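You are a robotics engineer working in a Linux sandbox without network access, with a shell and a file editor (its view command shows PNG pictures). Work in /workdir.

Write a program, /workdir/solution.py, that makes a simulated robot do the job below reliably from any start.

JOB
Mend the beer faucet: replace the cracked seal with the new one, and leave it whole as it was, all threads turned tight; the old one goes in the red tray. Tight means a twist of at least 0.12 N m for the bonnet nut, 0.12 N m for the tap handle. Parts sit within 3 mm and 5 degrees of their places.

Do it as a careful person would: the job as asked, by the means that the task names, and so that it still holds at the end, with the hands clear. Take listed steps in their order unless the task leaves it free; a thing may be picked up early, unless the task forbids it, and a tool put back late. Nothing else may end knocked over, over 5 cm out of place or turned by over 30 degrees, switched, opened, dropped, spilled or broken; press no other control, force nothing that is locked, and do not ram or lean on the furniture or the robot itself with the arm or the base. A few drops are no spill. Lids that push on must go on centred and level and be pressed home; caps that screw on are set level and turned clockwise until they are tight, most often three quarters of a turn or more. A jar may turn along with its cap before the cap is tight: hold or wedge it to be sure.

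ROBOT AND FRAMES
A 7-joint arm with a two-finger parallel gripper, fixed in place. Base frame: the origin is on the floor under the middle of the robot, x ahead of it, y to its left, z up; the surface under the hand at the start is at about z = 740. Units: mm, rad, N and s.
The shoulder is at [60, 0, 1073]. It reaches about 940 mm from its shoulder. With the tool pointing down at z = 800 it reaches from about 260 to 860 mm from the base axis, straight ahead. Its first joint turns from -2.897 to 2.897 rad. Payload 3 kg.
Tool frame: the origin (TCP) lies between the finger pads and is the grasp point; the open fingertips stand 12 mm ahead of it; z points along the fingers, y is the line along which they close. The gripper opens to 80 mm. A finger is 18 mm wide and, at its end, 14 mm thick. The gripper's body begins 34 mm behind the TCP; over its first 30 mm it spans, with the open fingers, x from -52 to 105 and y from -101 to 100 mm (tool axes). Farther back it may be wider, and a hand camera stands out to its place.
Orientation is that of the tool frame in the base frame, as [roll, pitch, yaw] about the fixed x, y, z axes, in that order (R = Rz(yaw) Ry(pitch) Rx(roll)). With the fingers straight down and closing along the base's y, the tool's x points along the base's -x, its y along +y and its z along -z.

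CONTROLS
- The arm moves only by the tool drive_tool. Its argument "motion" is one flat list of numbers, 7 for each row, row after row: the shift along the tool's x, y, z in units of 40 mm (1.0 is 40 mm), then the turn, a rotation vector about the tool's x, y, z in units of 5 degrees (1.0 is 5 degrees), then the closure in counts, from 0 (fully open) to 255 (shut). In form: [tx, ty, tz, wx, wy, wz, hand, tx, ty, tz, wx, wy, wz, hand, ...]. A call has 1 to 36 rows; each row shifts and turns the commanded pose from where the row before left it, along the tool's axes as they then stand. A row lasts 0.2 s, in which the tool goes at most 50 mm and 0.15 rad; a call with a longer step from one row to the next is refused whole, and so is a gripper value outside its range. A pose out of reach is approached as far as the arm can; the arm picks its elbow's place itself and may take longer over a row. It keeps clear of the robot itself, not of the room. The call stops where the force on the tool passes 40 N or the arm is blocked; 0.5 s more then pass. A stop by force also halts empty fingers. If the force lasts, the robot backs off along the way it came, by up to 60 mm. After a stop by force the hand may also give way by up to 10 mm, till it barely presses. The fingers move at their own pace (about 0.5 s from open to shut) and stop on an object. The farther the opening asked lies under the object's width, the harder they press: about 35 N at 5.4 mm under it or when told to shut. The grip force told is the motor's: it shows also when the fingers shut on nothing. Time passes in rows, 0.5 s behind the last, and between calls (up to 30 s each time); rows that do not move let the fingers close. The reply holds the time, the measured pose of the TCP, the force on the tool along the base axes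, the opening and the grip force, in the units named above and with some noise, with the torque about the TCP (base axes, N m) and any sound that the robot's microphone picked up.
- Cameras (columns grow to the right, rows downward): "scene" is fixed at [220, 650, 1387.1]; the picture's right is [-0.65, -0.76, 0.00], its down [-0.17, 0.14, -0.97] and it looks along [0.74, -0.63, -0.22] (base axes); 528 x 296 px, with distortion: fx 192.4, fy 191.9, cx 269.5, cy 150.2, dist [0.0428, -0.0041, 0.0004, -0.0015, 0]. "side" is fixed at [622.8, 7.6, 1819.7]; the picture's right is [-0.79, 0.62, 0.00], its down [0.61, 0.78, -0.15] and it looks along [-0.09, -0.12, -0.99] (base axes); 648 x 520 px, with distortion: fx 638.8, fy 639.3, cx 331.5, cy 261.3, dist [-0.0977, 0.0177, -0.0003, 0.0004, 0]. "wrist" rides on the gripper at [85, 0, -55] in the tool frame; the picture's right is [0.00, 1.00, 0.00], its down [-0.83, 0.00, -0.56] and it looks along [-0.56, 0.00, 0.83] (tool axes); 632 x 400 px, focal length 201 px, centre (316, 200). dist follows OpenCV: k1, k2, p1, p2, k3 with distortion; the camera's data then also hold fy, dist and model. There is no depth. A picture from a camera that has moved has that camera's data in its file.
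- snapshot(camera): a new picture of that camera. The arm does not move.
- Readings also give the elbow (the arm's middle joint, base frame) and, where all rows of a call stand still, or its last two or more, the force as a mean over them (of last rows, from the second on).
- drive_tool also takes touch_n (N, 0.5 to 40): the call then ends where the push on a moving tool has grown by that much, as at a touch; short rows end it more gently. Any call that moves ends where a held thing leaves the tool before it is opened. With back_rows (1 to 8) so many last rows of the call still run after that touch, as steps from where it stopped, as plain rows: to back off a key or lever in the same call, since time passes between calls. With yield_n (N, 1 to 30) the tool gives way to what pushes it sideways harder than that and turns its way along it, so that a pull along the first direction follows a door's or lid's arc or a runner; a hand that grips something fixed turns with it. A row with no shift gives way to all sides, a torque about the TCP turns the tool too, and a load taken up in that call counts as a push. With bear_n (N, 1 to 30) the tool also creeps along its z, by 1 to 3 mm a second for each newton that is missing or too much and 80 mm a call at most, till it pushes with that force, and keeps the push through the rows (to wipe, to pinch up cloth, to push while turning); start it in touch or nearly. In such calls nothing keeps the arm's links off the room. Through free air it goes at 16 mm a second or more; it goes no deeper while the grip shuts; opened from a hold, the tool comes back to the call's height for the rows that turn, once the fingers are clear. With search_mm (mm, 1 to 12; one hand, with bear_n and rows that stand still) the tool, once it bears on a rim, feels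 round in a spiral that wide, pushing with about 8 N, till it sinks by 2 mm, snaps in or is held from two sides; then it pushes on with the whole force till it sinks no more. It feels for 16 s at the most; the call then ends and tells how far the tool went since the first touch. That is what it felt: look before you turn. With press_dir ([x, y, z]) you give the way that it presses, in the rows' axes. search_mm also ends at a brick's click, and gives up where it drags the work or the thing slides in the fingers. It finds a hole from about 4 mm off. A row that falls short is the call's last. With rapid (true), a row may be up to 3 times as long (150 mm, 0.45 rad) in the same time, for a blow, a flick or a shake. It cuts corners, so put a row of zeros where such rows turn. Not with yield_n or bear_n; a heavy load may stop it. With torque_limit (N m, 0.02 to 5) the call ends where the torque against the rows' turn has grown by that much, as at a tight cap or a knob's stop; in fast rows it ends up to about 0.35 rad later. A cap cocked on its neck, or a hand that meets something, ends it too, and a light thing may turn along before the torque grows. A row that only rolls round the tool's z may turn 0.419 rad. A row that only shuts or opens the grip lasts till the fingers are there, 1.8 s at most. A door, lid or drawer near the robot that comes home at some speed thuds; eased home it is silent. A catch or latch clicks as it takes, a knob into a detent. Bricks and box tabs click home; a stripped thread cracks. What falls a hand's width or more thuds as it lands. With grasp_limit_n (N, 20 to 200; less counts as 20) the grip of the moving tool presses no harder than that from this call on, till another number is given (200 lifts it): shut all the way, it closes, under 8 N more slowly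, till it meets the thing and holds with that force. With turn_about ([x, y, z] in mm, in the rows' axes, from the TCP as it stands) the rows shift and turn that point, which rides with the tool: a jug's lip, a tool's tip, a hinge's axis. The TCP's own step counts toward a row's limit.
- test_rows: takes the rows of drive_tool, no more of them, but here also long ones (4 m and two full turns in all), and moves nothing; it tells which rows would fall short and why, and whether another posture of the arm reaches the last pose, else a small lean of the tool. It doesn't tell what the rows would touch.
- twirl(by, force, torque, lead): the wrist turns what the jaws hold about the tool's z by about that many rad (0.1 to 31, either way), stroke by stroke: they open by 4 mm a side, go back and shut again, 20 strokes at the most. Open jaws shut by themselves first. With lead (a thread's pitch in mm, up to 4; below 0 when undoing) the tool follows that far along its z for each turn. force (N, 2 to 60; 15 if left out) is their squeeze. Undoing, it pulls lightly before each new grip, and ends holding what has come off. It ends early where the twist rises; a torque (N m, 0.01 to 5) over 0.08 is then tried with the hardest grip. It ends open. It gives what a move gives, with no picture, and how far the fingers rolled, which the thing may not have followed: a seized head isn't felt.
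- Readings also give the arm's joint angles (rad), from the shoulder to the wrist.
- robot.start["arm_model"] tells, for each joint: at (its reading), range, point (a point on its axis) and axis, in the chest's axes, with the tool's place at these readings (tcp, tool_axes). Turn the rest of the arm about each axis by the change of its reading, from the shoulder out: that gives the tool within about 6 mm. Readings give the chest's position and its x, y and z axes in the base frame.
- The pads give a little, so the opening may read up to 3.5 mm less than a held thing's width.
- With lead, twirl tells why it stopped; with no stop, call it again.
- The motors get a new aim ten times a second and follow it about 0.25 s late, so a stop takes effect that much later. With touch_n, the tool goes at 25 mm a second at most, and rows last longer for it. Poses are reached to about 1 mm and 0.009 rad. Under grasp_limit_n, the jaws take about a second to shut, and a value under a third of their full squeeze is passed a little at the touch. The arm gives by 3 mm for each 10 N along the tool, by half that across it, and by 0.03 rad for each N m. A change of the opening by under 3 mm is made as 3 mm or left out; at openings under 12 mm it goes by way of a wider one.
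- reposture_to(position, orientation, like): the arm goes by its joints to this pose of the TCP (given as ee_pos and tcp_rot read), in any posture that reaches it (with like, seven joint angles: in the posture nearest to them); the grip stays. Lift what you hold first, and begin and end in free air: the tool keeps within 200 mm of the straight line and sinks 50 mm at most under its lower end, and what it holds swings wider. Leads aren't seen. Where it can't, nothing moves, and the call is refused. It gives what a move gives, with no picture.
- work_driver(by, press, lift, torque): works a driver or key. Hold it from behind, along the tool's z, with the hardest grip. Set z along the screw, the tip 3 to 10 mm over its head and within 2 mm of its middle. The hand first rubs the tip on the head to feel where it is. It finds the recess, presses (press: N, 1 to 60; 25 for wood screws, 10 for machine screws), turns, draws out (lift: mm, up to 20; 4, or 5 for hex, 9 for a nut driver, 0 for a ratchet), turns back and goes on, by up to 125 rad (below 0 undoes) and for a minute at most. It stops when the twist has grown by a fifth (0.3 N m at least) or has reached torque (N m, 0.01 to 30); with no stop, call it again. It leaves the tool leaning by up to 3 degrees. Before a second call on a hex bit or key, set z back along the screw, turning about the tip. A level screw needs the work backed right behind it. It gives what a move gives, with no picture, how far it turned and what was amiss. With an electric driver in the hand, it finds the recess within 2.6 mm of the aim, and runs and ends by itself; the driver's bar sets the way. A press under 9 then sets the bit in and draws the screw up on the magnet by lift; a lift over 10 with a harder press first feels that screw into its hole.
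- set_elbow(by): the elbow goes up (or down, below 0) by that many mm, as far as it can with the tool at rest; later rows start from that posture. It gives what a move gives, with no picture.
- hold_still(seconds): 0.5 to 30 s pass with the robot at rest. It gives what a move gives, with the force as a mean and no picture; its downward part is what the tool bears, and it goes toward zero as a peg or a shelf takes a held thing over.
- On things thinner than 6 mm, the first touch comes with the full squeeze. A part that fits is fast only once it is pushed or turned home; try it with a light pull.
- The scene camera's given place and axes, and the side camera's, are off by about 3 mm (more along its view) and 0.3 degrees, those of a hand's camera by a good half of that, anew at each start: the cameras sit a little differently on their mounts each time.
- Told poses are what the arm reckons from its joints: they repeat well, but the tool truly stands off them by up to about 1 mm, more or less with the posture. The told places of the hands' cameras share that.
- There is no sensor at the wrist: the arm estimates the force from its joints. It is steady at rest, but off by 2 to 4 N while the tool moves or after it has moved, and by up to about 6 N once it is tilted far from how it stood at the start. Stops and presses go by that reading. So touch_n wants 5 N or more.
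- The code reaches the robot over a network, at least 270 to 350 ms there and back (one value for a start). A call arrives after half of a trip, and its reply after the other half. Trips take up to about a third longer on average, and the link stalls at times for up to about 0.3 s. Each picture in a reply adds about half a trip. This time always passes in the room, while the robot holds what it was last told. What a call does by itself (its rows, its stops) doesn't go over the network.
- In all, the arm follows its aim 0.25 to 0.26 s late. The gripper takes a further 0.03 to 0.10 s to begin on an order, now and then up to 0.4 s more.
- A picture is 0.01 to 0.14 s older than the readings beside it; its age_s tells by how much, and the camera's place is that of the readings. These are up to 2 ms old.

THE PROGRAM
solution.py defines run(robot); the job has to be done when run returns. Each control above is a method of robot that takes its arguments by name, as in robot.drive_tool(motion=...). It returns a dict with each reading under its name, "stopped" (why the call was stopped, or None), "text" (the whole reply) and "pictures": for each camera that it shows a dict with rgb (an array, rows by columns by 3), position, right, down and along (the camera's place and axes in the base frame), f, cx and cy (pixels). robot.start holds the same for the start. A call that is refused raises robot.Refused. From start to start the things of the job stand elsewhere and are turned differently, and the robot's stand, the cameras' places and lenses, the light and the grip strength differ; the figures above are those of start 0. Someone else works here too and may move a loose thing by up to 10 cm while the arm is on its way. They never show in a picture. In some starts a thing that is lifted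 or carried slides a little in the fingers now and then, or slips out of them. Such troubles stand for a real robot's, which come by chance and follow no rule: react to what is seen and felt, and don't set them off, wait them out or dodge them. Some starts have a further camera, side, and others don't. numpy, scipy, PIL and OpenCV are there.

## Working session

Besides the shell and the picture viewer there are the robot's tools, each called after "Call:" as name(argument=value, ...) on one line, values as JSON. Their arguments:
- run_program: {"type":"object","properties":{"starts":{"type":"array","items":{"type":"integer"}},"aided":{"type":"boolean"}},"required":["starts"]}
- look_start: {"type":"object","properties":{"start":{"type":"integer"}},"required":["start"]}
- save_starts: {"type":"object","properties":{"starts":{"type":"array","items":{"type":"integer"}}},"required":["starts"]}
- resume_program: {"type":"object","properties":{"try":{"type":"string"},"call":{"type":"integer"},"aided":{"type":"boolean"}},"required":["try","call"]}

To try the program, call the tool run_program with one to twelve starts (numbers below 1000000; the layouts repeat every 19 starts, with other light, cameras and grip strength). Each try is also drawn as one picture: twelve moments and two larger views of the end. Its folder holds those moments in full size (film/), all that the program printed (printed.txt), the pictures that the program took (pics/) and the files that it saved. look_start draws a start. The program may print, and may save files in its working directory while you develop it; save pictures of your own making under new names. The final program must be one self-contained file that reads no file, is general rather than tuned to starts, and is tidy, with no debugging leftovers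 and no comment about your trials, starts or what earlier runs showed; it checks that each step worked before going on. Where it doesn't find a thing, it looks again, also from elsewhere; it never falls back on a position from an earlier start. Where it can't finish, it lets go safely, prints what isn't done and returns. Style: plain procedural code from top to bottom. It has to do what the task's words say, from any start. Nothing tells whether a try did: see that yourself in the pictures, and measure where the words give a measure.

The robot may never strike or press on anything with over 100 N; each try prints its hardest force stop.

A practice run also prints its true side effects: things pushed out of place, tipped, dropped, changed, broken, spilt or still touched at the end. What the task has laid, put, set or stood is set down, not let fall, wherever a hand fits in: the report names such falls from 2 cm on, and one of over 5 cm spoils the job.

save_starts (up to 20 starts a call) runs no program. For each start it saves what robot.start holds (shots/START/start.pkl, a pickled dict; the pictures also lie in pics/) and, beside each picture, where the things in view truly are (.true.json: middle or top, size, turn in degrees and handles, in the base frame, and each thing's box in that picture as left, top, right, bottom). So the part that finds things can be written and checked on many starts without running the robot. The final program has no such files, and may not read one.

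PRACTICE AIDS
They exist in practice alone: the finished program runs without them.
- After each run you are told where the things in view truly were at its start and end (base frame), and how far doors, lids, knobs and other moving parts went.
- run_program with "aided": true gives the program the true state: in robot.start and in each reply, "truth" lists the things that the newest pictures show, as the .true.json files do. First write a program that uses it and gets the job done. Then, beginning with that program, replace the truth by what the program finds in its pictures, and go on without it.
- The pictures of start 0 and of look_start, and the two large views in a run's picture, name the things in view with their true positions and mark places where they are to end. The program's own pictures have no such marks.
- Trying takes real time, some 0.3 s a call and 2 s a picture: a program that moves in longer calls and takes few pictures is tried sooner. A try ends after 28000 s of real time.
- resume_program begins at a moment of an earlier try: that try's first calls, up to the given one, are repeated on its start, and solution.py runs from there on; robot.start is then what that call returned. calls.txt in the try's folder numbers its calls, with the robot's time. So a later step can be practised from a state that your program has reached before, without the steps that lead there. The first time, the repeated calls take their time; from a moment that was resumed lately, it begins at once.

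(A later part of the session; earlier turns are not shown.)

```bash
cd /workdir && wc -l dev.py solution.py && ls && sed -n 1,420p dev.py
```

```text
  986 dev.py
  917 solution.py
 1903 total
aided.py
aided2.py
base2.py
body.py
col.py
crops.py
data.py
dev.py
dev_v1.py
dev_v2.py
ev1.py
ev2.py
ev3.py
ev4.py
ev5.py
ev6.py
ev7.py
lib.py
mg.py
mont.py
ortho.py
ov.py
pics
runs
shots
show.py
solution.py
start0
summ.py
tune.py
v
vis.py
"""Replaces the cracked seal of a beer faucet, guided by the wrist camera and by touch.

Lengths are in mm, angles in rad, places in the robot's base frame. A part's "foot" is the
middle of its underside. A "heading" is the compass direction in which the wrist camera looks.
"""
import json  #DEV
from itertools import islice
from types import SimpleNamespace as Record

import cv2
import numpy as np
from scipy import ndimage
from scipy.spatial.transform import Rotation

UP = np.array([0.0, 0.0, 1.0])
SHOULDER = np.array([60.0, 0.0, 0.0])
BENCH = 740.0                   # height of the bench top
STEM_TOP = BENCH + 158
HIGH = BENCH + 250              # at this height the hand clears the faucet
OVER_LEAFLET = BENCH + 360      # and at this one, with a part in it, the leaflet behind the faucet
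TIP = 12.0                      # the fingertips stand this far ahead of the TCP
HOVER = 32.0                    # things are measured with their top this far under the TCP
ROLL_LEFT, ROLL_RIGHT = -3.2, 0.3       # the last joint's stroke when screwing
TURNS = np.linspace(-0.7, 3.1, 39)      # headings that suit the wrist, counted from straight outward
UPRIGHT_SPAN = (-52, 105)               # the gripper's extent along its x
SWUNG_SPAN = (-190, 140)                # and the ground it sweeps when it tips a part over

# The ground map: a label for each cell of a grid on the bench's plane.
OTHER, BARE, MATTED, TRAY = range(4)
LEVELS = (12.0, 0.0, 6.0, 4.0)  # their heights over the bench; OTHER is the faucet's flat foot
CELL = 4.0
CELLS = np.stack(np.meshgrid(np.arange(-700, 1150, CELL), np.arange(-1100, 1100, CELL), [BENCH],
                             indexing="ij"), -1)[:, :, 0]

# seat: height of the foot on the faucet; grip: height of the TCP over the foot when held;
# area: range of its size in a picture (mm^2); tints: colour weights that make it stand out;
# shapes: its outlines as (height, radius) profiles, with sign -1 for a hole.
HANDLE = Record(name="tap handle", width=26, height=82, seat=BENCH + 142, grip=56, force=200,
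                pitch=1.6, colour="black", area=(250, 2600), tints=[(-0.33, -0.33, -0.33)],
                shapes=[(1, [(14, 8.5), (66, 13), (79, 12), (82, 10)])])
NUT = Record(name="bonnet nut", width=27, height=21, seat=BENCH + 107, grip=20, force=200,
             pitch=1.5, colour="chrome", area=(150, 1200), tints=[(0.2, 0.3, 0.5)],
             shapes=[(1, [(21, 13.5)]), (-1, [(21, 4.8)])])
OLD_SEAL = Record(name="cracked seal", width=18, height=8, seat=BENCH + 115, grip=13.5, force=20,
                  pitch=0, colour="brown", area=(40, 500), tints=[(1, -1, 0), (-1, 1, 0)],
                  shapes=[(1, [(0, 9), (8, 9)])])
NEW_SEAL = Record(name="new seal", width=18, height=8, seat=BENCH + 115, grip=13.5, force=20,
                  pitch=0, colour="blue", area=(60, 600), tints=[(-1, 0, 1)],
                  shapes=[(1, [(0, 9), (8, 9)])])
STEM = Record(name="stem", height=0, tints=[(0.5, 0.5, -1)], shapes=[(1, [(-16, 3.7), (-0.7, 3.8), (0, 3.3)])])

# Ways over the mast on the robot's stand, as (bearing, radius, height, heading, lean).
OVER_MAST = [
    [(2.4, 540, 1250, 2.0, 0), (3.0, 560, 1700, 3.0, 1.57), (3.0, 300, 1750, 3.0, 1.57), (1.0, 300, 1750, 1.0, 1.57)],
    [(2.4, 600, 1250, 2.0, 0), (2.8, 480, 1700, 2.8, 1.0), (2.8, 300, 1750, 2.8, 1.57), (1.0, 300, 1750, 1.0, 1.57)],
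    [(2.4, 540, 1250, 2.0, 0), (3.0, 560, 1550, 3.0, 1.0), (3.0, 250, 1850, 3.0, 2.2), (1.0, 250, 1850, 1.0, 2.2)],
]


class Trouble(Exception):
    """A step did not work out."""


def log(*a):  #DEV
    with open("trace.txt", "a") as f:  #DEV
        print(*[np.round(x, 2) if isinstance(x, (float, np.ndarray)) else x for x in a], file=f)  #DEV
def say(*a):  #DEV
    log("##", *a)  #DEV
    if a[0] not in ("ring", "top", "slide", "tight", "level", "axis"): print(*[np.round(x, 1) if isinstance(x, (float, np.ndarray)) else x for x in a])  #DEV
# ---------------------------------------------------------------- geometry

def wrap(angle, middle=0.0):
    return (angle - middle + np.pi) % (2 * np.pi) - np.pi + middle


def unit(angle):
    return np.stack([np.cos(angle), np.sin(angle), 0.0 * angle], -1)


def at(p, z):
    return np.array([p[0], p[1], z], float)


def apart(p, q):
    return np.linalg.norm((p - q)[..., :2], axis=-1)


def bearing(p):
    return np.arctan2(p[..., 1] - SHOULDER[1], p[..., 0] - SHOULDER[0])


def radius(p):
    return apart(p, SHOULDER)


def polar(angle, r, z):
    return at(SHOULDER + r * unit(angle), z)


def spin(vector):
    return Rotation.from_rotvec(vector).as_matrix()


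def heading(R):
    return np.arctan2(-R[0, 1], R[1, 1])


def facing(head, lean=0.0):
    """The tool's orientation with the fingers down, leaning toward the heading."""
    return spin(head * UP) @ spin([0.0, -lean, 0.0]) @ np.diag([-1.0, 1.0, -1.0])


# ---------------------------------------------------------------- motion

def note(bot, reply):
    bot.p = np.array(reply["ee_pos"], float)
    bot.R = Rotation.from_euler("xyz", reply["tcp_rot"]).as_matrix()
    bot.roll = reply["joint angles"][6]
    bot.width = reply["grip_width"]
    log(f"    t{reply['t']} p{reply['ee_pos']} r{reply['tcp_rot']} F{reply['ft_force']} Tz{reply['torque'][2]} w{bot.width} q7 {bot.roll} {(reply['stopped'] or '')[:170]}", *[f"{k}={v}" for k, v in reply.items() if "sound" in k or "heard" in k])  #DEV
    if reply["stopped"] and "as much as was asked" not in reply["stopped"] and "torque grew" not in reply["stopped"]: say("STOP", reply["t"], reply["stopped"][:160])  #DEV


def row(bot, shift=(0, 0, 0), turn=(0, 0, 0)):
    """One row of drive_tool; shift and turn are in the tool's axes."""
    return [*(np.asarray(shift) / 40), *(np.degrees(turn) / 5), 255 * (1 - bot.opening / 80)]


def drive(bot, rows, **options):
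    """Runs the rows and tells whether they were stopped by a touch or a torque asked for."""
    for first in range(0, len(rows), 36):
        motion = [float(x) for one in rows[first:first + 36] for x in one]
        reply = bot.robot.drive_tool(motion=motion, **options)
        note(bot, reply)
        if bot.held and bot.width < bot.held.width - 6:
            name, bot.held, bot.in_hand = bot.held.name, None, None
            bot.places[name] = at(bot.p, BENCH)
            raise Trouble(f"the {name} slipped out of the fingers")
        if "out of reach" in reply["text"]:
            raise Trouble("a pose was out of reach")
        if reply["stopped"]:
            if not options.keys() & {"touch_n", "torque_limit", "search_mm"}:
                raise Trouble(f"the arm was stopped: {reply['stopped']}")
            return True
    return False


def path(bot, p0, R0, head0, p1, R1, head1, step, most=999):
    """Rows that swing round the shoulder from one pose to another, by unwrapped headings."""
    a, b = (np.array([bearing(p), radius(p), p[2]]) for p in (p0, p1))
    lean0, lean1 = spin(-head0 * UP) @ R0, spin(-head1 * UP) @ R1
    tilt = Rotation.from_matrix(lean0.T @ lean1).as_rotvec()
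    length = np.linalg.norm((b - a) * [max(a[1], b[1]), 1, 1])
    count = int(np.clip(np.ceil(max(length / step, (np.linalg.norm(tilt) + abs(head1 - head0)) / 0.145)), 1, most))
    rows = []
    for s in np.arange(1, count + 1) / count:
        p, R = polar(*(a + (b - a) * s)), spin((head0 + (head1 - head0) * s) * UP) @ lean0 @ spin(tilt * s)
        rows.append(row(bot, R0.T @ (p - p0), Rotation.from_matrix(R0.T @ R).as_rotvec()))
        p0, R0 = p, R
    return rows


def move(bot, p, R=None, step=35.0, **options):
    head0 = wrap(heading(bot.R), bearing(bot.p) - bot.roll)
    R, head1 = (bot.R, head0) if R is None else (R, wrap(heading(R), bearing(p) + 0.9))
    step = min(step, 16) if bot.held else step
    return drive(bot, path(bot, bot.p, bot.R, head0, p, R, head1, step), **options)


def settle(bot, p, R=None, step=15.0):
    """Moves, then takes out what the arm has left of the way."""
    move(bot, p, R, step)
    for _ in range(4):
        if apart(p, bot.p) < 0.4 and abs(p[2] - bot.p[2]) < 0.8:
            break
        drive(bot, [row(bot, 0.7 * bot.R.T @ (p - bot.p))])


def rise(bot, z, step=20.0):
    if bot.p[2] < z - 1:
        move(bot, at(bot.p, z), step=step)


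def lower(bot, z, force=6, step=1.5):
    """Goes straight down to z at most, and tells whether something was touched on the way."""
    return move(bot, at(bot.p, z), step=step, touch_n=force) or bot.p[2] > z + 2


def carry_height(part):
    """At this height of the TCP the held part clears the stem, even if it slides down a little."""
    return STEM_TOP + part.grip + 12 + 0.3 * part.height


def behind_faucet(bot, p):
    return (p - bot.axis) @ unit(bot.front) > 60


def transit(bot, p, R):
    """Goes to a pose over the bench, rising first."""
    if behind_faucet(bot, bot.p) or behind_faucet(bot, p):
        rise(bot, OVER_LEAFLET)
        move(bot, at(p, OVER_LEAFLET), R)
    else:
        rise(bot, p[2])
    move(bot, p, R)


def approach(bot, p, R):
    """Goes down among the things on the bench, slowly, and backs off if it meets one."""
    start = bot.p
    if move(bot, p, R, touch_n=12):
        bot.bumps.append((p, heading(R)))
        move(bot, start)
        raise Trouble("the hand met something on its way down")


def jaws(bot, opening):
    bot.held, bot.in_hand, bot.opening = None, None, opening
    drive(bot, [row(bot)])


def grasp(bot, part):
    bot.opening = 0
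    drive(bot, [row(bot)], grasp_limit_n=part.force)
    if abs(bot.width - part.width + 0.5) > 2.5:
        raise Trouble(f"the fingers missed the {part.name}")
    bot.held = part


def roll_rows(bot, goal):
    count = int(np.ceil(abs(goal - bot.roll) / 0.41 + 1e-6))
    return [row(bot, turn=(0, 0, (goal - bot.roll) / count))] * count


# ---------------------------------------------------------------- vision

def look(bot, tag=""):
    """A wrist picture with the camera's place corrected, and masks of the colours in it."""
    reply = bot.robot.snapshot(camera="wrist")  #DEV
    bot.n += 1  #DEV
    with open("log.jsonl", "a") as f:  #DEV
        f.write(json.dumps(dict(n=bot.n, tag=tag, p=bot.p.tolist(), R=bot.R.tolist(), w=bot.width, lens=bot.lens.tolist(), held=bot.held and bot.held.name, truth=reply.get("truth"))) + "\n")  #DEV
    log("  LOOK", bot.n, tag, *[f"{t['name']} {t['centre']} {t['tilt']};" for t in reply.get("truth") or [] if t["name"] in ("new seal", "cracked seal", "bonnet nut", "tap handle")])  #DEV
    return describe(bot, reply["pictures"]["wrist"])  #DEV
    return describe(bot, bot.robot.snapshot(camera="wrist")["pictures"]["wrist"])


def describe(bot, picture):
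    view = Record(rgb=picture["rgb"].astype(np.float32), f=picture["f"],
                  position=np.array(picture["position"]) - bot.R @ bot.lens,
                  axes=np.array([picture["right"], picture["down"], picture["along"]]),
                  centre=np.array([picture["cx"], picture["cy"]]) - 0.5)
    v, u = np.indices(view.rgb.shape[:2])
    side = np.abs(u - view.centre[0])
    hand = (v > 365) | (v > 248) & (side < 128 + 0.9 * (v - 248)) & (side > (66 if bot.width > 75 else -1))
    view.clear = ~(hand | (v > 160) & (side < 45) & (bot.held is not None))

    smooth = cv2.GaussianBlur(view.rgb, (0, 0), 0.7) / 255
    hue, sat, val = cv2.split(cv2.cvtColor(smooth, cv2.COLOR_RGB2HSV))
    lit = val > 0.12
    view.olive = lit & (hue > 30) & (hue < 78) & (sat > 0.25) & (sat < 0.75)
    view.brown = lit & (hue >= 14)
    if bot.bench_colour is not None:
        bench_hue, bench_sat = bot.bench_colour
        view.olive &= (np.abs(hue - bench_hue) < 14) & (sat > bench_sat - 0.13)
        view.brown &= (hue < bench_hue - 7) & (sat > bench_sat + 0.1)
    view.green = lit & (hue > 95) & (hue < 185) & (sat > 0.25)
    view.blue = lit & (hue > 195) & (hue < 240) & (sat > 0.42)
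    view.red = lit & ((hue < 14) | (hue > 345)) & (sat > 0.42)
    view.brown |= ndimage.binary_fill_holes(view.red) & ~view.red
    view.black = (val < 0.2) & (sat * val < 0.06)
    view.chrome = (val > 0.25) & (sat < 0.22)
    view.ground = BARE * view.olive + MATTED * view.green + TRAY * view.red
    view.hue, view.sat = hue, sat
    return view


def project(view, points):
    d = (points - view.position) @ view.axes.T
    return view.centre + view.f * d[..., :2] / np.maximum(d[..., 2:], 1e-3)


def onto_plane(view, pixels, z):
    rays = np.concatenate([(pixels - view.centre) / view.f, np.ones_like(pixels[..., :1])], -1) @ view.axes
    return view.position + rays * (z - view.position[2]) / np.minimum(rays[..., 2:], -1e-3)


def read(layer, pixels, order=1):
    """Values of a picture layer at the pixels; zero outside the picture."""
    return ndimage.map_coordinates(layer, [pixels[..., 1], pixels[..., 0]], order=order, output=float)


def outline(view, part, foot):
    """Points on the upright part's silhouette, from its foot, and their normals in the picture."""
    circle = unit(np.linspace(0, 2 * np.pi, 60, endpoint=False))
    points, normals = [], []
    for sign, profile in part.shapes:
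        cloud = np.vstack([height * UP + r * circle for height, r in profile])
        pixels = project(view, foot + cloud)
        hull = cv2.convexHull(pixels.astype(np.float32), returnPoints=False).ravel()
        hull = np.append(hull, hull[0])
        edges = np.diff(pixels[hull], axis=0)
        lengths = np.linalg.norm(edges, axis=1)
        way = np.append(0, np.cumsum(lengths))
        marks = np.linspace(0.01, way[-1], int(np.clip(way[-1] / 2, 24, 150)), endpoint=False)
        k = np.searchsorted(way, marks) - 1
        points.append(np.stack([np.interp(marks, way, c) for c in cloud[hull].T], 1))
        normals.append(sign * edges[k, ::-1] * [1, -1] / lengths[k, None])
    points, normals = np.vstack(points), np.vstack(normals)
    real = points[:, 2] > -15       # the stem's outline is open at its lower end
    return points[real], normals[real]


def fit(view, part, guess, reach=8.0):
    """Lays the part's outline on the picture's edges: its foot, and the share of it that matches."""
    return max((fit_in(view.rgb @ np.float32(tint), view, part, guess, reach) for tint in part.tints),
               key=lambda result: result[1])


def fit_in(layer, view, part, guess, reach):
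    def contrast(pixels, gap):
        return read(layer, pixels - gap * normals) - read(layer, pixels + gap * normals)

    points, normals = outline(view, part, guess)
    offsets = np.arange(-reach, reach + 0.1, max(0.8, reach / 50))
    feet = guess + np.stack(np.meshgrid(offsets, offsets, [0.0]), -1).reshape(-1, 3)
    steps = contrast(project(view, feet[:, None] + points), 2.0)
    foot = feet[(steps / np.sqrt(np.abs(steps) + 4)).mean(1).argmax()]

    for span in (3.0, 2.5, 2.0, 2.0):
        points, normals = outline(view, part, foot)
        pixels = project(view, foot + points)
        across = np.arange(-span, span + 0.01, 0.1)
        steps = contrast(pixels + across[:, None, None] * normals, 0.8)
        peak = steps.max(0)
        crest = np.maximum(steps - 0.6 * peak, 0) + 1e-9
        miss = across @ crest / crest.sum(0)
        sharp = (peak > 5) & (np.abs(across[steps.argmax(0)]) < span - 0.15)
        J = np.stack([((project(view, foot + points + e) - pixels) * normals).sum(1) for e in np.eye(3)], 1)
        shift = np.zeros(3)
        for _ in range(8):
            weighted = J.T * sharp * np.minimum(peak / 25, 1) / (1 + 4 * (miss - J @ shift) ** 2)
            shift = np.linalg.solve(weighted @ J + np.diag([0.01, 0.01, 0.1]),
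                                    weighted @ miss + 0.1 * (guess[2] - foot[2]) * UP)
        foot = foot + shift
    top = onto_plane(view, project(view, foot + part.height * UP), guess[2] + part.height)
    match = np.mean(sharp & (np.abs(miss - J @ shift) < 0.8))
    log("  fit", part.name, at(top, guess[2]), "off", (top - guess)[:2], "dz", foot[2] - guess[2], "match", match)  #DEV
    return at(top, guess[2]), match


def cell_of(points):
    index = np.round((points - CELLS[0, 0])[..., :2] / CELL).astype(int)
    return tuple(np.moveaxis(np.clip(index, 0, np.array(CELLS.shape[:2]) - 1), -1, 0))


def ground_in(view):
    """The ground map as this view shows it, and which of its cells the view shows."""
    pixels = project(view, CELLS)
    seen = read(view.clear, pixels, 0) > 0
    return read(view.ground, pixels, 0).astype(int) * seen, seen


def update_ground(bot, view):
    ground, seen = ground_in(view)
    fresh = seen & (apart(CELLS, view.position) < 260)
    bot.ground[fresh] = ground[fresh]


def largest(mask):
    labels, _ = ndimage.label(mask)
    return (labels == np.bincount(labels.ravel(), mask.ravel()).argmax()) & mask


def room(mask):
    """For each cell of the ground map, the distance to the nearest cell of the mask."""
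    return ndimage.distance_transform_edt(~mask) * CELL


def convex(mask):
    filled = np.zeros(mask.shape, np.uint8)
    if mask.any():
        cv2.fillConvexPoly(filled, cv2.convexHull(cv2.findNonZero(mask.astype(np.uint8))), 1)
    return filled > 0


def blobs(bot, view, part):
    """Places on the bench where a patch of the part's colour and size lies."""
    mask = ndimage.binary_fill_holes(ndimage.binary_closing(getattr(view, part.colour) & view.clear))
    labels, _ = ndimage.label(ndimage.binary_opening(mask, iterations=part.width // 8))
    off_bench = room(bot.bench)
    places = []
    for label, box in enumerate(ndimage.find_objects(labels), 1):
        box = tuple(slice(max(s.start - 7, 0), s.stop + 7) for s in box)
        patch = labels[box] == label
        pixel = np.argwhere(patch).mean(0)[::-1] + [box[1].start, box[0].start]
        p = onto_plane(view, pixel, BENCH + 0.6 * part.height)
        ray = p - view.position
        area = patch.sum() * (ray @ view.axes[2]) ** 3 / np.linalg.norm(ray) / view.f ** 2
        if part.area[0] < area < part.area[1] and off_bench[cell_of(p)] < 60:
            around = ndimage.binary_dilation(patch, iterations=6) & ~ndimage.binary_dilation(patch, iterations=3)
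            if np.mean(view.ground[box][around] != OTHER) > 0.55:
                places.append(at(p, BENCH))
                log("  blob", part.name, p, area, np.mean(view.ground[box][around] != OTHER))  #DEV
    return places


# ---------------------------------------------------------------- finding the work

def leave_start(bot):
    """Brings the hand to a first vantage point, over the stand's mast if that is in the way."""
    bot.opening = 80
    side = float(np.clip(bearing(bot.p), -1.2, 1.2))
    for detour in [[]] + OVER_MAST:
        p, R, head = bot.p, bot.R, wrap(heading(bot.R), bearing(bot.p) - bot.roll)
        legs = []
        for angle, r, z, goal, lean in detour + [(side, 500, 1190, side, -0.2)]:
            legs.append((p, R, head, polar(angle, r, z), facing(goal, lean), goal))
            p, R, head = legs[-1][3:]
        rows = [one for leg in legs for one in path(bot, *leg, 35.0, 36 // len(legs))]
```

```bash
cd /workdir && sed -n 420,990p dev.py
```

```text
        rows = [one for leg in legs for one in path(bot, *leg, 35.0, 36 // len(legs))]
        if "would fall short" not in bot.robot.test_rows(motion=[float(x) for one in rows for x in one]):
            log("route", len(detour) and OVER_MAST.index(detour) + 1)  #DEV
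            for leg in legs:
                drive(bot, path(bot, bot.p, bot.R, wrap(heading(bot.R), leg[2]), *leg[3:], 35.0))
            return
    raise Trouble("there is no way from the start to the bench")


def survey(bot, middle):
    """Three views from high over the bench."""
    bot.opening = 80
    rise(bot, HIGH)
    views = []
    for angle in np.minimum(middle + np.array([0.33, 0, -0.33]), 1.7):
        move(bot, polar(angle, 590, 1130), facing(angle, -0.3))
        views.append(look(bot, "survey"))
    return views


def map_bench(bot, views):
    votes = np.array([ground_in(view)[0] for view in views])
    bot.ground = np.array([(votes == label).sum(0) * (label != OTHER) for label in range(4)]).argmax(0)
    agreed = (votes != OTHER).sum(0) >= 2
    bot.bench = convex(largest(ndimage.binary_opening(ndimage.binary_closing(agreed), iterations=4)))


def spot_handle(bot, views):
    """Where a black upright of the handle's size stands at the faucet's height, or None."""
    feet = CELLS[bot.bench] + (HANDLE.seat - BENCH) * UP
    core = feet[:, None] + np.arange(24, 72, 6)[:, None] * UP
    scores = []
    for view in views:
        toward = feet - view.position
        aside = 21 * unit(np.arctan2(toward[:, 1], toward[:, 0]) + np.pi / 2)[:, None]
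        black = (view.black & view.clear).astype(float)
        inner, left, right = (read(black, project(view, core + d)).mean(1) for d in (0, aside, -aside))
        scores.append(inner - (left + right) / 2)
    score = np.sum(scores, 0)
    log("  handle score", score.max() if len(score) else None)  #DEV
    return feet[score.argmax()] if len(feet) and score.max() > 1.2 else None


def centre_on_handle(bot, foot):
    """Views the handle from three sides, which gives both its axis and the camera's offset."""
    move(bot, at(foot, HIGH + 40), facing(bearing(foot)))
    foot, match = fit(look(bot, "above"), HANDLE, foot, 16)
    if match < 0.6:
        return False
    equations, readings = [], []
    for turn in (2.9, 1.35, -0.2):
        move(bot, foot + (HANDLE.height + HOVER) * UP, facing(bearing(foot) + turn))
        found, match = fit(look(bot, "ring"), HANDLE, foot)
        if match < 0.6:
            return False
        equations.append(np.hstack([np.eye(2), bot.R[:2, :2]]))
        readings.append(found[:2])
    equations, readings = np.vstack(equations), np.hstack(readings)
    solution = np.linalg.lstsq(equations, readings, rcond=None)[0]
    say("ring", solution, np.abs(equations @ solution - readings).max())  #DEV
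    if np.abs(equations @ solution - readings).max() > 1.0:
        return False
    bot.axis, bot.lens = at(solution, 0), bot.lens + at(solution[2:], 0)
    return True


def find_faucet(bot):
    leave_start(bot)
    first = bearing(bot.p)
    for angle in np.clip(first + np.array([0, -0.8, 0.5, -1.6, 0]), -2.0, 1.7):
        move(bot, polar(angle, 500, 1190), facing(angle, -0.2))
        bot.bench_colour = None
        view = look(bot, "first")
        bare = (ground_in(view)[0] == BARE) & (radius(CELLS) > 250) & (radius(CELLS) < 1000)
        bare = largest(ndimage.binary_opening(ndimage.binary_closing(bare), iterations=6))
        if bare.sum() * CELL ** 2 < 200 ** 2:
            continue
        pixels = project(view, CELLS[bare])
        bot.bench_colour = np.median(read(view.hue, pixels, 0)), np.median(read(view.sat, pixels, 0))
        views = survey(bot, bearing(CELLS[convex(bare)].mean(0)))
        map_bench(bot, views)
        foot = spot_handle(bot, views)
        seals = [p for view in views for p in blobs(bot, view, NEW_SEAL)]
        if seals:
            bot.places[NEW_SEAL.name] = seals[len(seals) // 2]
        if foot is not None and centre_on_handle(bot, foot):
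            # The brass stem hardly shows against the bench, but well against the leaflet behind it.
            heads = bearing(bot.axis) + TURNS
            behind = unit(heads[:, None] + np.linspace(-0.8, 0.8, 17))[:, :, None] * np.arange(120, 200, 10)[:, None]
            bot.front = heads[(bot.ground[cell_of(bot.axis + behind)] == OTHER).mean((1, 2)).argmax()]
            log("front", bot.front - bearing(bot.axis))  #DEV
            return
        rise(bot, 1130)
    raise Trouble("the faucet was not found")


def sight_stem(bot):
    """Measures the bare stem's place anew, since the faucet stands loose and shifts a little.

    Its top may glare, so only its sides are trusted, and three lines of sight are crossed."""
    bot.opening = 80
    for lost in (False, False, True, False):
        if lost:
            transit(bot, at(bot.axis, HIGH), facing(bot.front))
            bot.axis = at(fit(look(bot, "stem wide"), STEM, at(bot.axis, STEM_TOP), 110)[0], 0)
        normals, offsets = [], []
        for turn in (-0.5, 0.55, 0):
            transit(bot, at(bot.axis, STEM_TOP + TIP + 6), facing(bot.front + turn))
            view = look(bot, "stem")
            found, match = fit(view, STEM, at(bot.axis, STEM_TOP), 8)
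            across = np.cross(UP, found - view.position)[:2] / apart(found, view.position)
            if match > 0.5:
                normals.append(across)
                offsets.append(across @ found[:2])
        if len(normals) > 1:
            axis = at(np.linalg.lstsq(normals, offsets, rcond=None)[0], 0)
            say("axis", axis - bot.axis, len(normals), np.abs(normals @ axis[:2] - offsets).max())  #DEV
            if np.abs(normals @ axis[:2] - offsets).max() < 0.6:
                shift, bot.axis = apart(axis, bot.axis), axis
                if shift < (5 if len(normals) == 3 else 1.5):
                    return
    raise Trouble("the faucet's stem was not found")


# ---------------------------------------------------------------- room on the bench

def things_on_bench(bot):
    things = np.isin(bot.ground, (OTHER, TRAY)) & ndimage.binary_erosion(bot.bench, iterations=4)
    return ndimage.binary_opening(things)


def tall_things(bot):
    """Cells where the upright gripper's body could meet something: not under small or flat things."""
    things = things_on_bench(bot) & (bot.ground != TRAY)
    labels, _ = ndimage.label(things)
    tall = things & (np.bincount(labels.ravel())[labels] * CELL ** 2 > 2000)
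    rim = (apart(CELLS, bot.axis) < 110) & ~behind_faucet(bot, CELLS) & (room(~tall) < 22)
    return tall & ~rim | (apart(CELLS, bot.places.get(HANDLE.name, bot.axis)) < 17)


def gaps(things, place, headings, span):
    """For each heading, the distance from the things to the gripper, which spans so far in its x."""
    offsets = (things - place)[apart(things, place) < 260]
    x, y = -offsets @ unit(headings).T, offsets @ unit(headings + np.pi / 2).T
    return np.max([span[0] - x, x - span[1], np.abs(y) - 101], 0).min(0, initial=25)


def ground_under(bot, place, part):
    """The ground map's label for what the part at this place lies on."""
    labels = bot.ground[cell_of(place + (part.width / 2 + 9) * unit(np.linspace(0, 2 * np.pi, 24)))]
    return (np.bincount(labels, minlength=4) * [0.3, 1, 1, 1]).argmax()


def on_ground(bot, place, part):
    return at(place, BENCH + LEVELS[ground_under(bot, place, part)])


def hand_pose(bot, place, part, headings=None):
    """The hand's orientation at a place on the bench that keeps it clearest of what is round it.

    Far places call for a lean, which is given too."""
    turns = TURNS if headings is None else wrap(headings - bearing(place), 0.9)
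    outward = np.clip((radius(place) - 760) / 200, 0, 0.33)
    turns = turns[(outward <= 0.35 * np.maximum(np.cos(turns), 0)) | (np.cos(turns) == np.cos(turns).max())]
    headings = bearing(place) + turns
    gap = gaps(CELLS[tall_things(bot) & (apart(CELLS, place) > 24)], place, headings, UPRIGHT_SPAN)
    score = gap + 2 * np.minimum(gap, 0) - 2 * np.abs(turns) - 60 * (np.abs(turns - 1) > 2.4)
    for p, tried in bot.bumps:
        score -= 60 * (apart(p, place) < 15) * (np.abs(wrap(headings - tried)) < 0.45)
    if not part.pitch:
        # A seal is so flat that the fingertips must not land on the edge of the mat or the plate.
        higher = ~np.isin(bot.ground, (BARE, ground_under(bot, place, part)))
        level = room(higher & ((bot.ground == MATTED) | (apart(CELLS, place) > 20)))
        tips = np.array([(x, y, 0) for x in (-9, 0, 9) for y in (-26, -19, -12, 12, 19, 26)])
        score += [4 * level[cell_of(place + tips @ facing(head).T)].min(initial=10) for head in headings]
    best = score.argmax()
    log("  heading", turns[best], gap[best], score[best])  #DEV
    lean = float(min(outward / max(np.cos(turns[best]), 0.01), 0.35))
    return facing(headings[best], lean), lean


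def free_places(bot, part, things, span):
    """Flat places with room for the hand, as (place, heading), the safest for the part first."""
    flat = np.maximum(room(bot.ground != BARE), room(bot.ground != MATTED)) > 32
    usable = flat & bot.bench & (np.abs(radius(CELLS) - 530) < 210) & (bearing(CELLS) < 1.6)
    spacing = np.minimum(room((bot.ground == TRAY) & bot.bench) + 80, 160)
    for name, place in bot.places.items():
        spacing = np.minimum(spacing, apart(CELLS, place) + (0 if HANDLE.name in (name, part.name) else 70))
    score = spacing + np.minimum(room(~bot.bench), 150) - 0.1 * apart(CELLS, bot.axis)
    score -= 80 * behind_faucet(bot, CELLS)
    places, things = CELLS[usable][np.argsort(-score[usable])], CELLS[things & ~ndimage.binary_erosion(things)]
    for place in places[::3]:
        gap = gaps(things, place, bearing(place) + TURNS, span)
        if gap.max() > 12:
            yield on_ground(bot, place, part), bearing(place) + TURNS[np.argmax(gap - 2 * np.abs(TURNS - 1))]


# ---------------------------------------------------------------- loose parts

def look_down_on(bot, place, tag=""):
    z = OVER_LEAFLET if behind_faucet(bot, place) else carry_height(bot.held) if bot.held else HIGH
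    transit(bot, polar(bearing(place), np.clip(radius(place) + (30 if bot.held else 0), 360, 750), z),
            facing(bearing(place)))
    view = look(bot, tag)
    update_ground(bot, view)
    return view


def seek(bot, part, false_leads):
    """Finds a loose part: from over its last place, else from all round the faucet."""
    bot.opening = 80
    last = bot.places.get(part.name, bot.axis - 120 * unit(bot.front))
    around = [bot.axis + r * unit(bot.front + turn)
              for r, turn in ((170, np.pi), (170, 1.9), (170, -1.9), (310, 1.8), (310, -1.8))]
    for place in [last] + around:
        for _ in range(3):
            found = [p for p in blobs(bot, look_down_on(bot, place, "high"), part)
                     if all(apart(p, lead) > 15 for lead in false_leads)]
            if not found:
                break
            nearest = min(found, key=lambda p: apart(p, last))
            if apart(nearest, place) < 40:
                bot.places[part.name] = nearest
                return on_ground(bot, nearest, part)
            place = nearest
    raise Trouble(f"the {part.name} was not found")


def hover_over(bot, part):
    """Brings the open hand close over the upright part. Gives its foot and the last view."""
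    false_leads = []
    for _ in range(5):
        foot = seek(bot, part, false_leads)
        R, bot.lean = hand_pose(bot, foot, part)
        bot.opening = part.width + 22
        above = at(foot - 200 * R[:, 2], bot.p[2])
        move(bot, above, R)
        for _ in range(3):
            approach(bot, foot + part.height * UP - HOVER * R[:, 2], R)
            view = look(bot, "hover")
            found, match = fit(view, part, foot, 14)
            if match < 0.65:
                break
            if apart(found, foot) < 4:
                return found, R, view
            foot = found
        say("no match at hover", part.name)  #DEV
        false_leads.append(foot)
        move(bot, above)
    raise Trouble(f"the {part.name} does not stand upright")


def pick(bot, part):
    """Takes a part from the bench."""
    foot, R, view = hover_over(bot, part)
    to_grip = part.height / 2 * UP - (part.grip - part.height / 2) * R[:, 2]
    bot.opening = part.width + (22 if part.pitch else 6)
    bot.bumps.append((foot, heading(R)))
    approach(bot, foot + to_grip + (part.height - part.grip + TIP + 5) * UP, R)
    settle(bot, foot + to_grip + (part.height - part.grip + TIP + 5) * UP, R)
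    if not part.pitch:
        # A seal is so flat that the fingertips are first set on the ground beside it.
        lower(bot, BENCH + to_grip[2] - 5, 6, 1)
        level = bot.p[2] + 1.5 - to_grip[2]
        say("level", part.name, level - foot[2], 0)  #DEV
        if abs(level - foot[2]) > 3:
            foot = onto_plane(view, project(view, foot + part.height * UP), level + part.height)
        foot = at(foot, level)
    elif lower(bot, foot[2] + to_grip[2], 10, 4):
        raise Trouble(f"the fingers met something at the {part.name}")
    settle(bot, foot + to_grip, R)
    grasp(bot, part)
    bot.bumps.pop()
    bot.in_hand = bot.R.T @ (foot - bot.p) * [1, 0, 1]
    look(bot, "gripped")  #DEV
    move(bot, bot.p + 25 * UP - 40 * at(R[:, 2], 0), step=10)


def set_down(bot, foot, head):
    """Lowers the held part until it stands at the foot given, and lets go of it there."""
    part = bot.held
    R = facing(head, bot.lean)
    goal = foot - R @ bot.in_hand
    slack = 14 + part.height / 3
    move(bot, at(goal, bot.p[2]), R)
    approach(bot, goal + (slack + 4) * UP, R)
    touched = lower(bot, goal[2] - 8)
    log("  set", part.name, bot.p - goal, touched)  #DEV
    if not touched or bot.p[2] > goal[2] + slack:
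        raise Trouble(f"the {part.name} found no footing")
    jaws(bot, part.width + 20)
    bot.places[part.name] = foot


def choose_place(bot, find_things, span):
    """A free place for the held part, checked from above, and a heading that has room there."""
    bot.places.pop(bot.held.name, None)
    seen = []
    for _ in range(5):
        options = list(islice(free_places(bot, bot.held, find_things(bot), span), 150))
        for place, head in options:
            if any(apart(place, looked_at) < 25 for looked_at in seen):
                log("  spot", place, head - bearing(place))  #DEV
                return place, head
        seen.append(options[0][0] if options else bot.axis + 170 * unit(bot.front + 2 + 0.6 * len(seen)))
        look_down_on(bot, seen[-1], "spot")
    raise Trouble(f"there is no room for the {bot.held.name}")


def park(bot):
    """Stands the held part on a free stretch of the bench."""
    part = bot.held
    place, _ = choose_place(bot, tall_things, UPRIGHT_SPAN)
    set_down(bot, place, heading(hand_pose(bot, place, part)[0]))
    rise(bot, place[2] + part.height + HOVER, 15)
    look(bot, "set")  #DEV


def tip_over(bot, part, middle, way):
    """Turns a fallen part toward upright. middle: the ground under where it is to be gripped;
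    way: the heading from its foot to its top, or None if it is upside down."""
    R, bot.lean = hand_pose(bot, middle, part, None if way is None else way + np.array([0, np.pi]))
    bot.opening = part.width + 24
    rise(bot, carry_height(NUT))
    move(bot, at(middle - 200 * R[:, 2], bot.p[2]), R)
    approach(bot, middle + 17 * UP, R)
    grasp(bot, part)
    bot.in_hand = bot.R.T @ (17 * -UP)
    forward = way is None or np.cos(way - heading(R)) > 0
    move(bot, bot.p + 25 * UP - 40 * at(R[:, 2], 0), step=10)
    place, head = choose_place(bot, things_on_bench, SWUNG_SPAN)
    set_down(bot, place, head)
    look(bot, "laid")  #DEV

    # The gripper's body lets the hand lean only so far either way while it is near the bench.
    swing = np.pi / 2 if part is HANDLE else 1.2
    first, second = (-0.77, swing - 0.77) if forward else (0.43, 0.43 - swing)
    approach(bot, place + 20 * UP, facing(head, first))
    grasp(bot, part)
    look(bot, "leaned")  #DEV
    rise(bot, bot.p[2] + 0.8 * part.height)
    move(bot, bot.p, facing(head, second))
    look(bot, "swung")  #DEV
    lower(bot, place[2] + 12)
    jaws(bot, part.width + 24)
    move(bot, bot.p - 45 * bot.R[:, 2], step=10)
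    look(bot, "tipped")  #DEV
    move(bot, at(bot.p, carry_height(NUT)))
    bot.way = head


def tray_middle(bot):
    """The middle of the red tray's floor as the ground map has it, or None."""
    tray = convex(largest(ndimage.binary_closing((bot.ground == TRAY) & bot.bench)))
    return at(CELLS[tray].mean(0), BENCH + LEVELS[TRAY]) if 75 ** 2 < tray.sum() * CELL ** 2 < 150 ** 2 else None


def find_tray(bot):
    middle = tray_middle(bot)
    for turn in (np.pi, -2.0, 2.0, np.pi, -1.6, 1.6):
        place = bot.axis + 220 * unit(bot.front + turn) if middle is None else middle
        look_down_on(bot, place, "tray")
        middle = tray_middle(bot)
        if middle is not None and apart(middle, place) < 25:
            return middle
    raise Trouble("the red tray was not found")


# ---------------------------------------------------------------- work on the faucet

def sight_handle(bot):
    """Measures the faucet's place anew by the handle, and tells whether the handle is on it."""
    bot.opening = 80
    transit(bot, at(bot.axis, HANDLE.seat + HANDLE.height + HOVER), facing(bot.front))
    found, match = fit(look(bot, "handle"), HANDLE, at(bot.axis, HANDLE.seat))
    if match > 0.6:
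        # A handle that sits high seems shifted along the view, so only the sideways part counts.
        bot.axis = bot.axis + bot.R[:, 1] * [1, 1, 0] * ((found - bot.axis) * [1, 1, 0] @ bot.R[:, 1])
    return match > 0.35


def feel_top(bot, part, force=6):
    """The height of the part's top on the faucet, by the fingertips; None if it is not there."""
    if not (part is HANDLE and sight_handle(bot)):
        sight_stem(bot)
        if part is HANDLE:
            return None
    top = part.seat + part.height + TIP
    bot.opening = 13
    settle(bot, at(bot.axis, max(top + 19, STEM_TOP + TIP + 4)), facing(bot.front))
    lower(bot, top + 4, 8, 3)
    if not lower(bot, top - 4, force, 0.8):
        return None
    height = bot.p[2] - TIP
    move(bot, at(bot.axis, bot.p[2] + 6))
    say("top", part.name, height - part.seat - part.height)  #DEV
    return height


def unscrew(bot, part, top):
    """Turns the part left, stroke by stroke, until it follows a lift. Gives how high it came."""
    for _ in range(18):
        jaws(bot, part.width + 16)
        drive(bot, roll_rows(bot, ROLL_RIGHT))
        settle(bot, at(bot.axis, top - part.height + part.grip), facing(heading(bot.R)))
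        grasp(bot, part)
        start = bot.roll
        drive(bot, roll_rows(bot, ROLL_LEFT))
        top += part.pitch * (start - bot.roll) / (2 * np.pi)
        before = bot.p[2]
        drive(bot, [row(bot, (0, 0, -2))] * 2)
        log("  stroke", top, "rise", bot.p[2] - before)  #DEV
        if bot.p[2] - before > 2.0:
            return top
        drive(bot, [row(bot, (0, 0, 4))])
    raise Trouble(f"the {part.name} does not come off")


def screw(bot, part, travel):
    """Turns the part right, stroke by stroke, until the torque stops two strokes in a row."""
    stopped_before = False
    while travel > -3 * part.pitch:
        jaws(bot, part.width + 14)
        drive(bot, roll_rows(bot, ROLL_LEFT))
        move(bot, at(bot.axis, part.seat + part.grip + max(travel, 0)), facing(heading(bot.R)))
        grasp(bot, part)
        drive(bot, [row(bot, (0, 0, 1))])
        start = bot.roll
        stopped = drive(bot, roll_rows(bot, ROLL_RIGHT), torque_limit=0.3 if travel > -0.5 else 0.24)
        travel -= part.pitch * max(bot.roll - start, 0.3) / (2 * np.pi)
        log("  stroke", travel, stopped)  #DEV
        if stopped and stopped_before and bot.roll - start < 0.8:
            say("tight", part.name, travel)  #DEV
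            return
        stopped_before = stopped
    raise Trouble(f"the {part.name} does not turn tight")


def take_off(bot, part, top):
    """Frees the part whose top was felt at that height, and lifts it off the stem."""
    bot.tops.setdefault(part.seat, top)
    if part.pitch:
        bot.travel.setdefault(part.name, unscrew(bot, part, top) - bot.tops[part.seat])
    else:
        jaws(bot, part.width + 18)
        settle(bot, at(bot.axis, max(top - part.height, part.seat) + part.grip), facing(bot.front))
        grasp(bot, part)
    bot.in_hand, bot.lean = part.grip * UP, 0.0
    rise(bot, carry_height(part), 7)


def slide_on(bot, part):
    """Lowers the held part over the stem as far as it goes without turning."""
    R = facing(bearing(bot.axis) if bot.lean else bot.front, bot.lean)
    over = at(bot.axis, STEM_TOP) - R @ bot.in_hand
    depth = STEM_TOP - part.seat - bot.travel.get(part.name, 0)
    move(bot, at(bot.p - 80 * at(bot.R[:, 2], 0), carry_height(part)))
    transit(bot, at(over, carry_height(part)), R)
    look(bot, "over stem")  #DEV
    if lower(bot, over[2] + 9, 8, 3):
        raise Trouble(f"the {part.name} has slid in the fingers")
    for _ in range(2):
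        settle(bot, over + 9 * UP, R)
        for searches in range(3):
            touched = lower(bot, over[2] - depth - 7, 7)
            say("slide", part.name, bot.p[2] - over[2] + depth, touched)  #DEV
            if touched and bot.p[2] < over[2] - depth + min(depth / 2, 10):
                return
            if bot.p[2] > over[2] + 5:
                raise Trouble(f"the {part.name} has slid in the fingers")
            if not touched or searches == 2:
                break
            drive(bot, [row(bot)] * 10, bear_n=8, search_mm=5)
        rise(bot, over[2] + 9, 7)
    raise Trouble(f"the {part.name} does not go onto the stem")


# ---------------------------------------------------------------- the job

def remove(bot, part):
    top = feel_top(bot, part)
    if top is not None:
        take_off(bot, part, top)
        if part.pitch:
            park(bot)
    elif part.seat not in bot.tops:
        raise Trouble(f"the {part.name} was not felt on the faucet")


def lay_in_tray(bot, part):
    if bot.held is None:
        pick(bot, part)
    middle = find_tray(bot)
    set_down(bot, middle, heading(hand_pose(bot, middle, part)[0]))
    rise(bot, BENCH + 110)
    if fit(look(bot, "in tray"), part, middle, 25)[1] < 0.6:
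        raise Trouble(f"the {part.name} was not seen in the tray")


def put_on(bot, part):
    top = feel_top(bot, part)
    if top is None:
        pick(bot, part)
        slide_on(bot, part)
        del bot.places[part.name]
    if part.pitch:
        screw(bot, part, bot.travel[part.name] if top is None else top - bot.tops[part.seat])
    jaws(bot, part.width + 18)
    top = feel_top(bot, part)
    if top is not None and top > bot.tops[part.seat] + 1.5 and not part.pitch:
        feel_top(bot, part, force=20)
        top = feel_top(bot, part)
    if top is None:
        raise Trouble(f"the {part.name} is not on the faucet")
    if top > bot.tops[part.seat] + 1.5:
        take_off(bot, part, top)
        raise Trouble(f"the {part.name} did not go all the way home")


def clear_hand(bot):
    """Empties the hand and takes it up: a loose part is stood on the bench, a fast one let go."""
    if bot.in_hand is not None:
        rise(bot, carry_height(bot.held), 10)
        park(bot)
    elif bot.p[2] < HIGH:
        jaws(bot, min(bot.width + 16, 80))
    rise(bot, HIGH)


def attempt(bot, words, step, arguments):
    """Tries a step up to five times, with the hand cleared after each failure."""
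    for failures in range(6):
        try:
            if failures:
                clear_hand(bot)
            if failures < 5:
                step(bot, *arguments)
                return True
        except (Trouble, bot.robot.Refused) as trouble:
            print(f"Trying to {words}: {trouble}.")
            log("## TROUBLE", trouble)  #DEV
    return False


def run(robot):
    bot = Record(robot=robot, opening=80, held=None, in_hand=None, lens=np.zeros(3), bench_colour=None,
                 places={}, tops={}, travel={}, bumps=[])
    bot.n = 0  #DEV
    note(bot, robot.start)
    steps = [("find the faucet", find_faucet, ()),
             ("take off the tap handle", remove, (HANDLE,)),
             ("take off the bonnet nut", remove, (NUT,)),
             ("take off the cracked seal", remove, (OLD_SEAL,)),
             ("lay the cracked seal in the red tray", lay_in_tray, (OLD_SEAL,)),
             ("fit the new seal", put_on, (NEW_SEAL,)),
             ("screw the bonnet nut tight", put_on, (NUT,)),
             ("screw the tap handle tight", put_on, (HANDLE,))]
    undone = []
    for number, (words, step, arguments) in enumerate(steps):
        if not attempt(bot, words, step, arguments):
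            undone.append(words)
            if step is not lay_in_tray:
                undone += [later for later, _, _ in steps[number + 1:]]
                break
    attempt(bot, "take the hand clear", rise, (HIGH + 60,))
    look(bot, "done")  #DEV
    print("Not done: " + "; ".join(undone) if undone else "The faucet is mended.")
```

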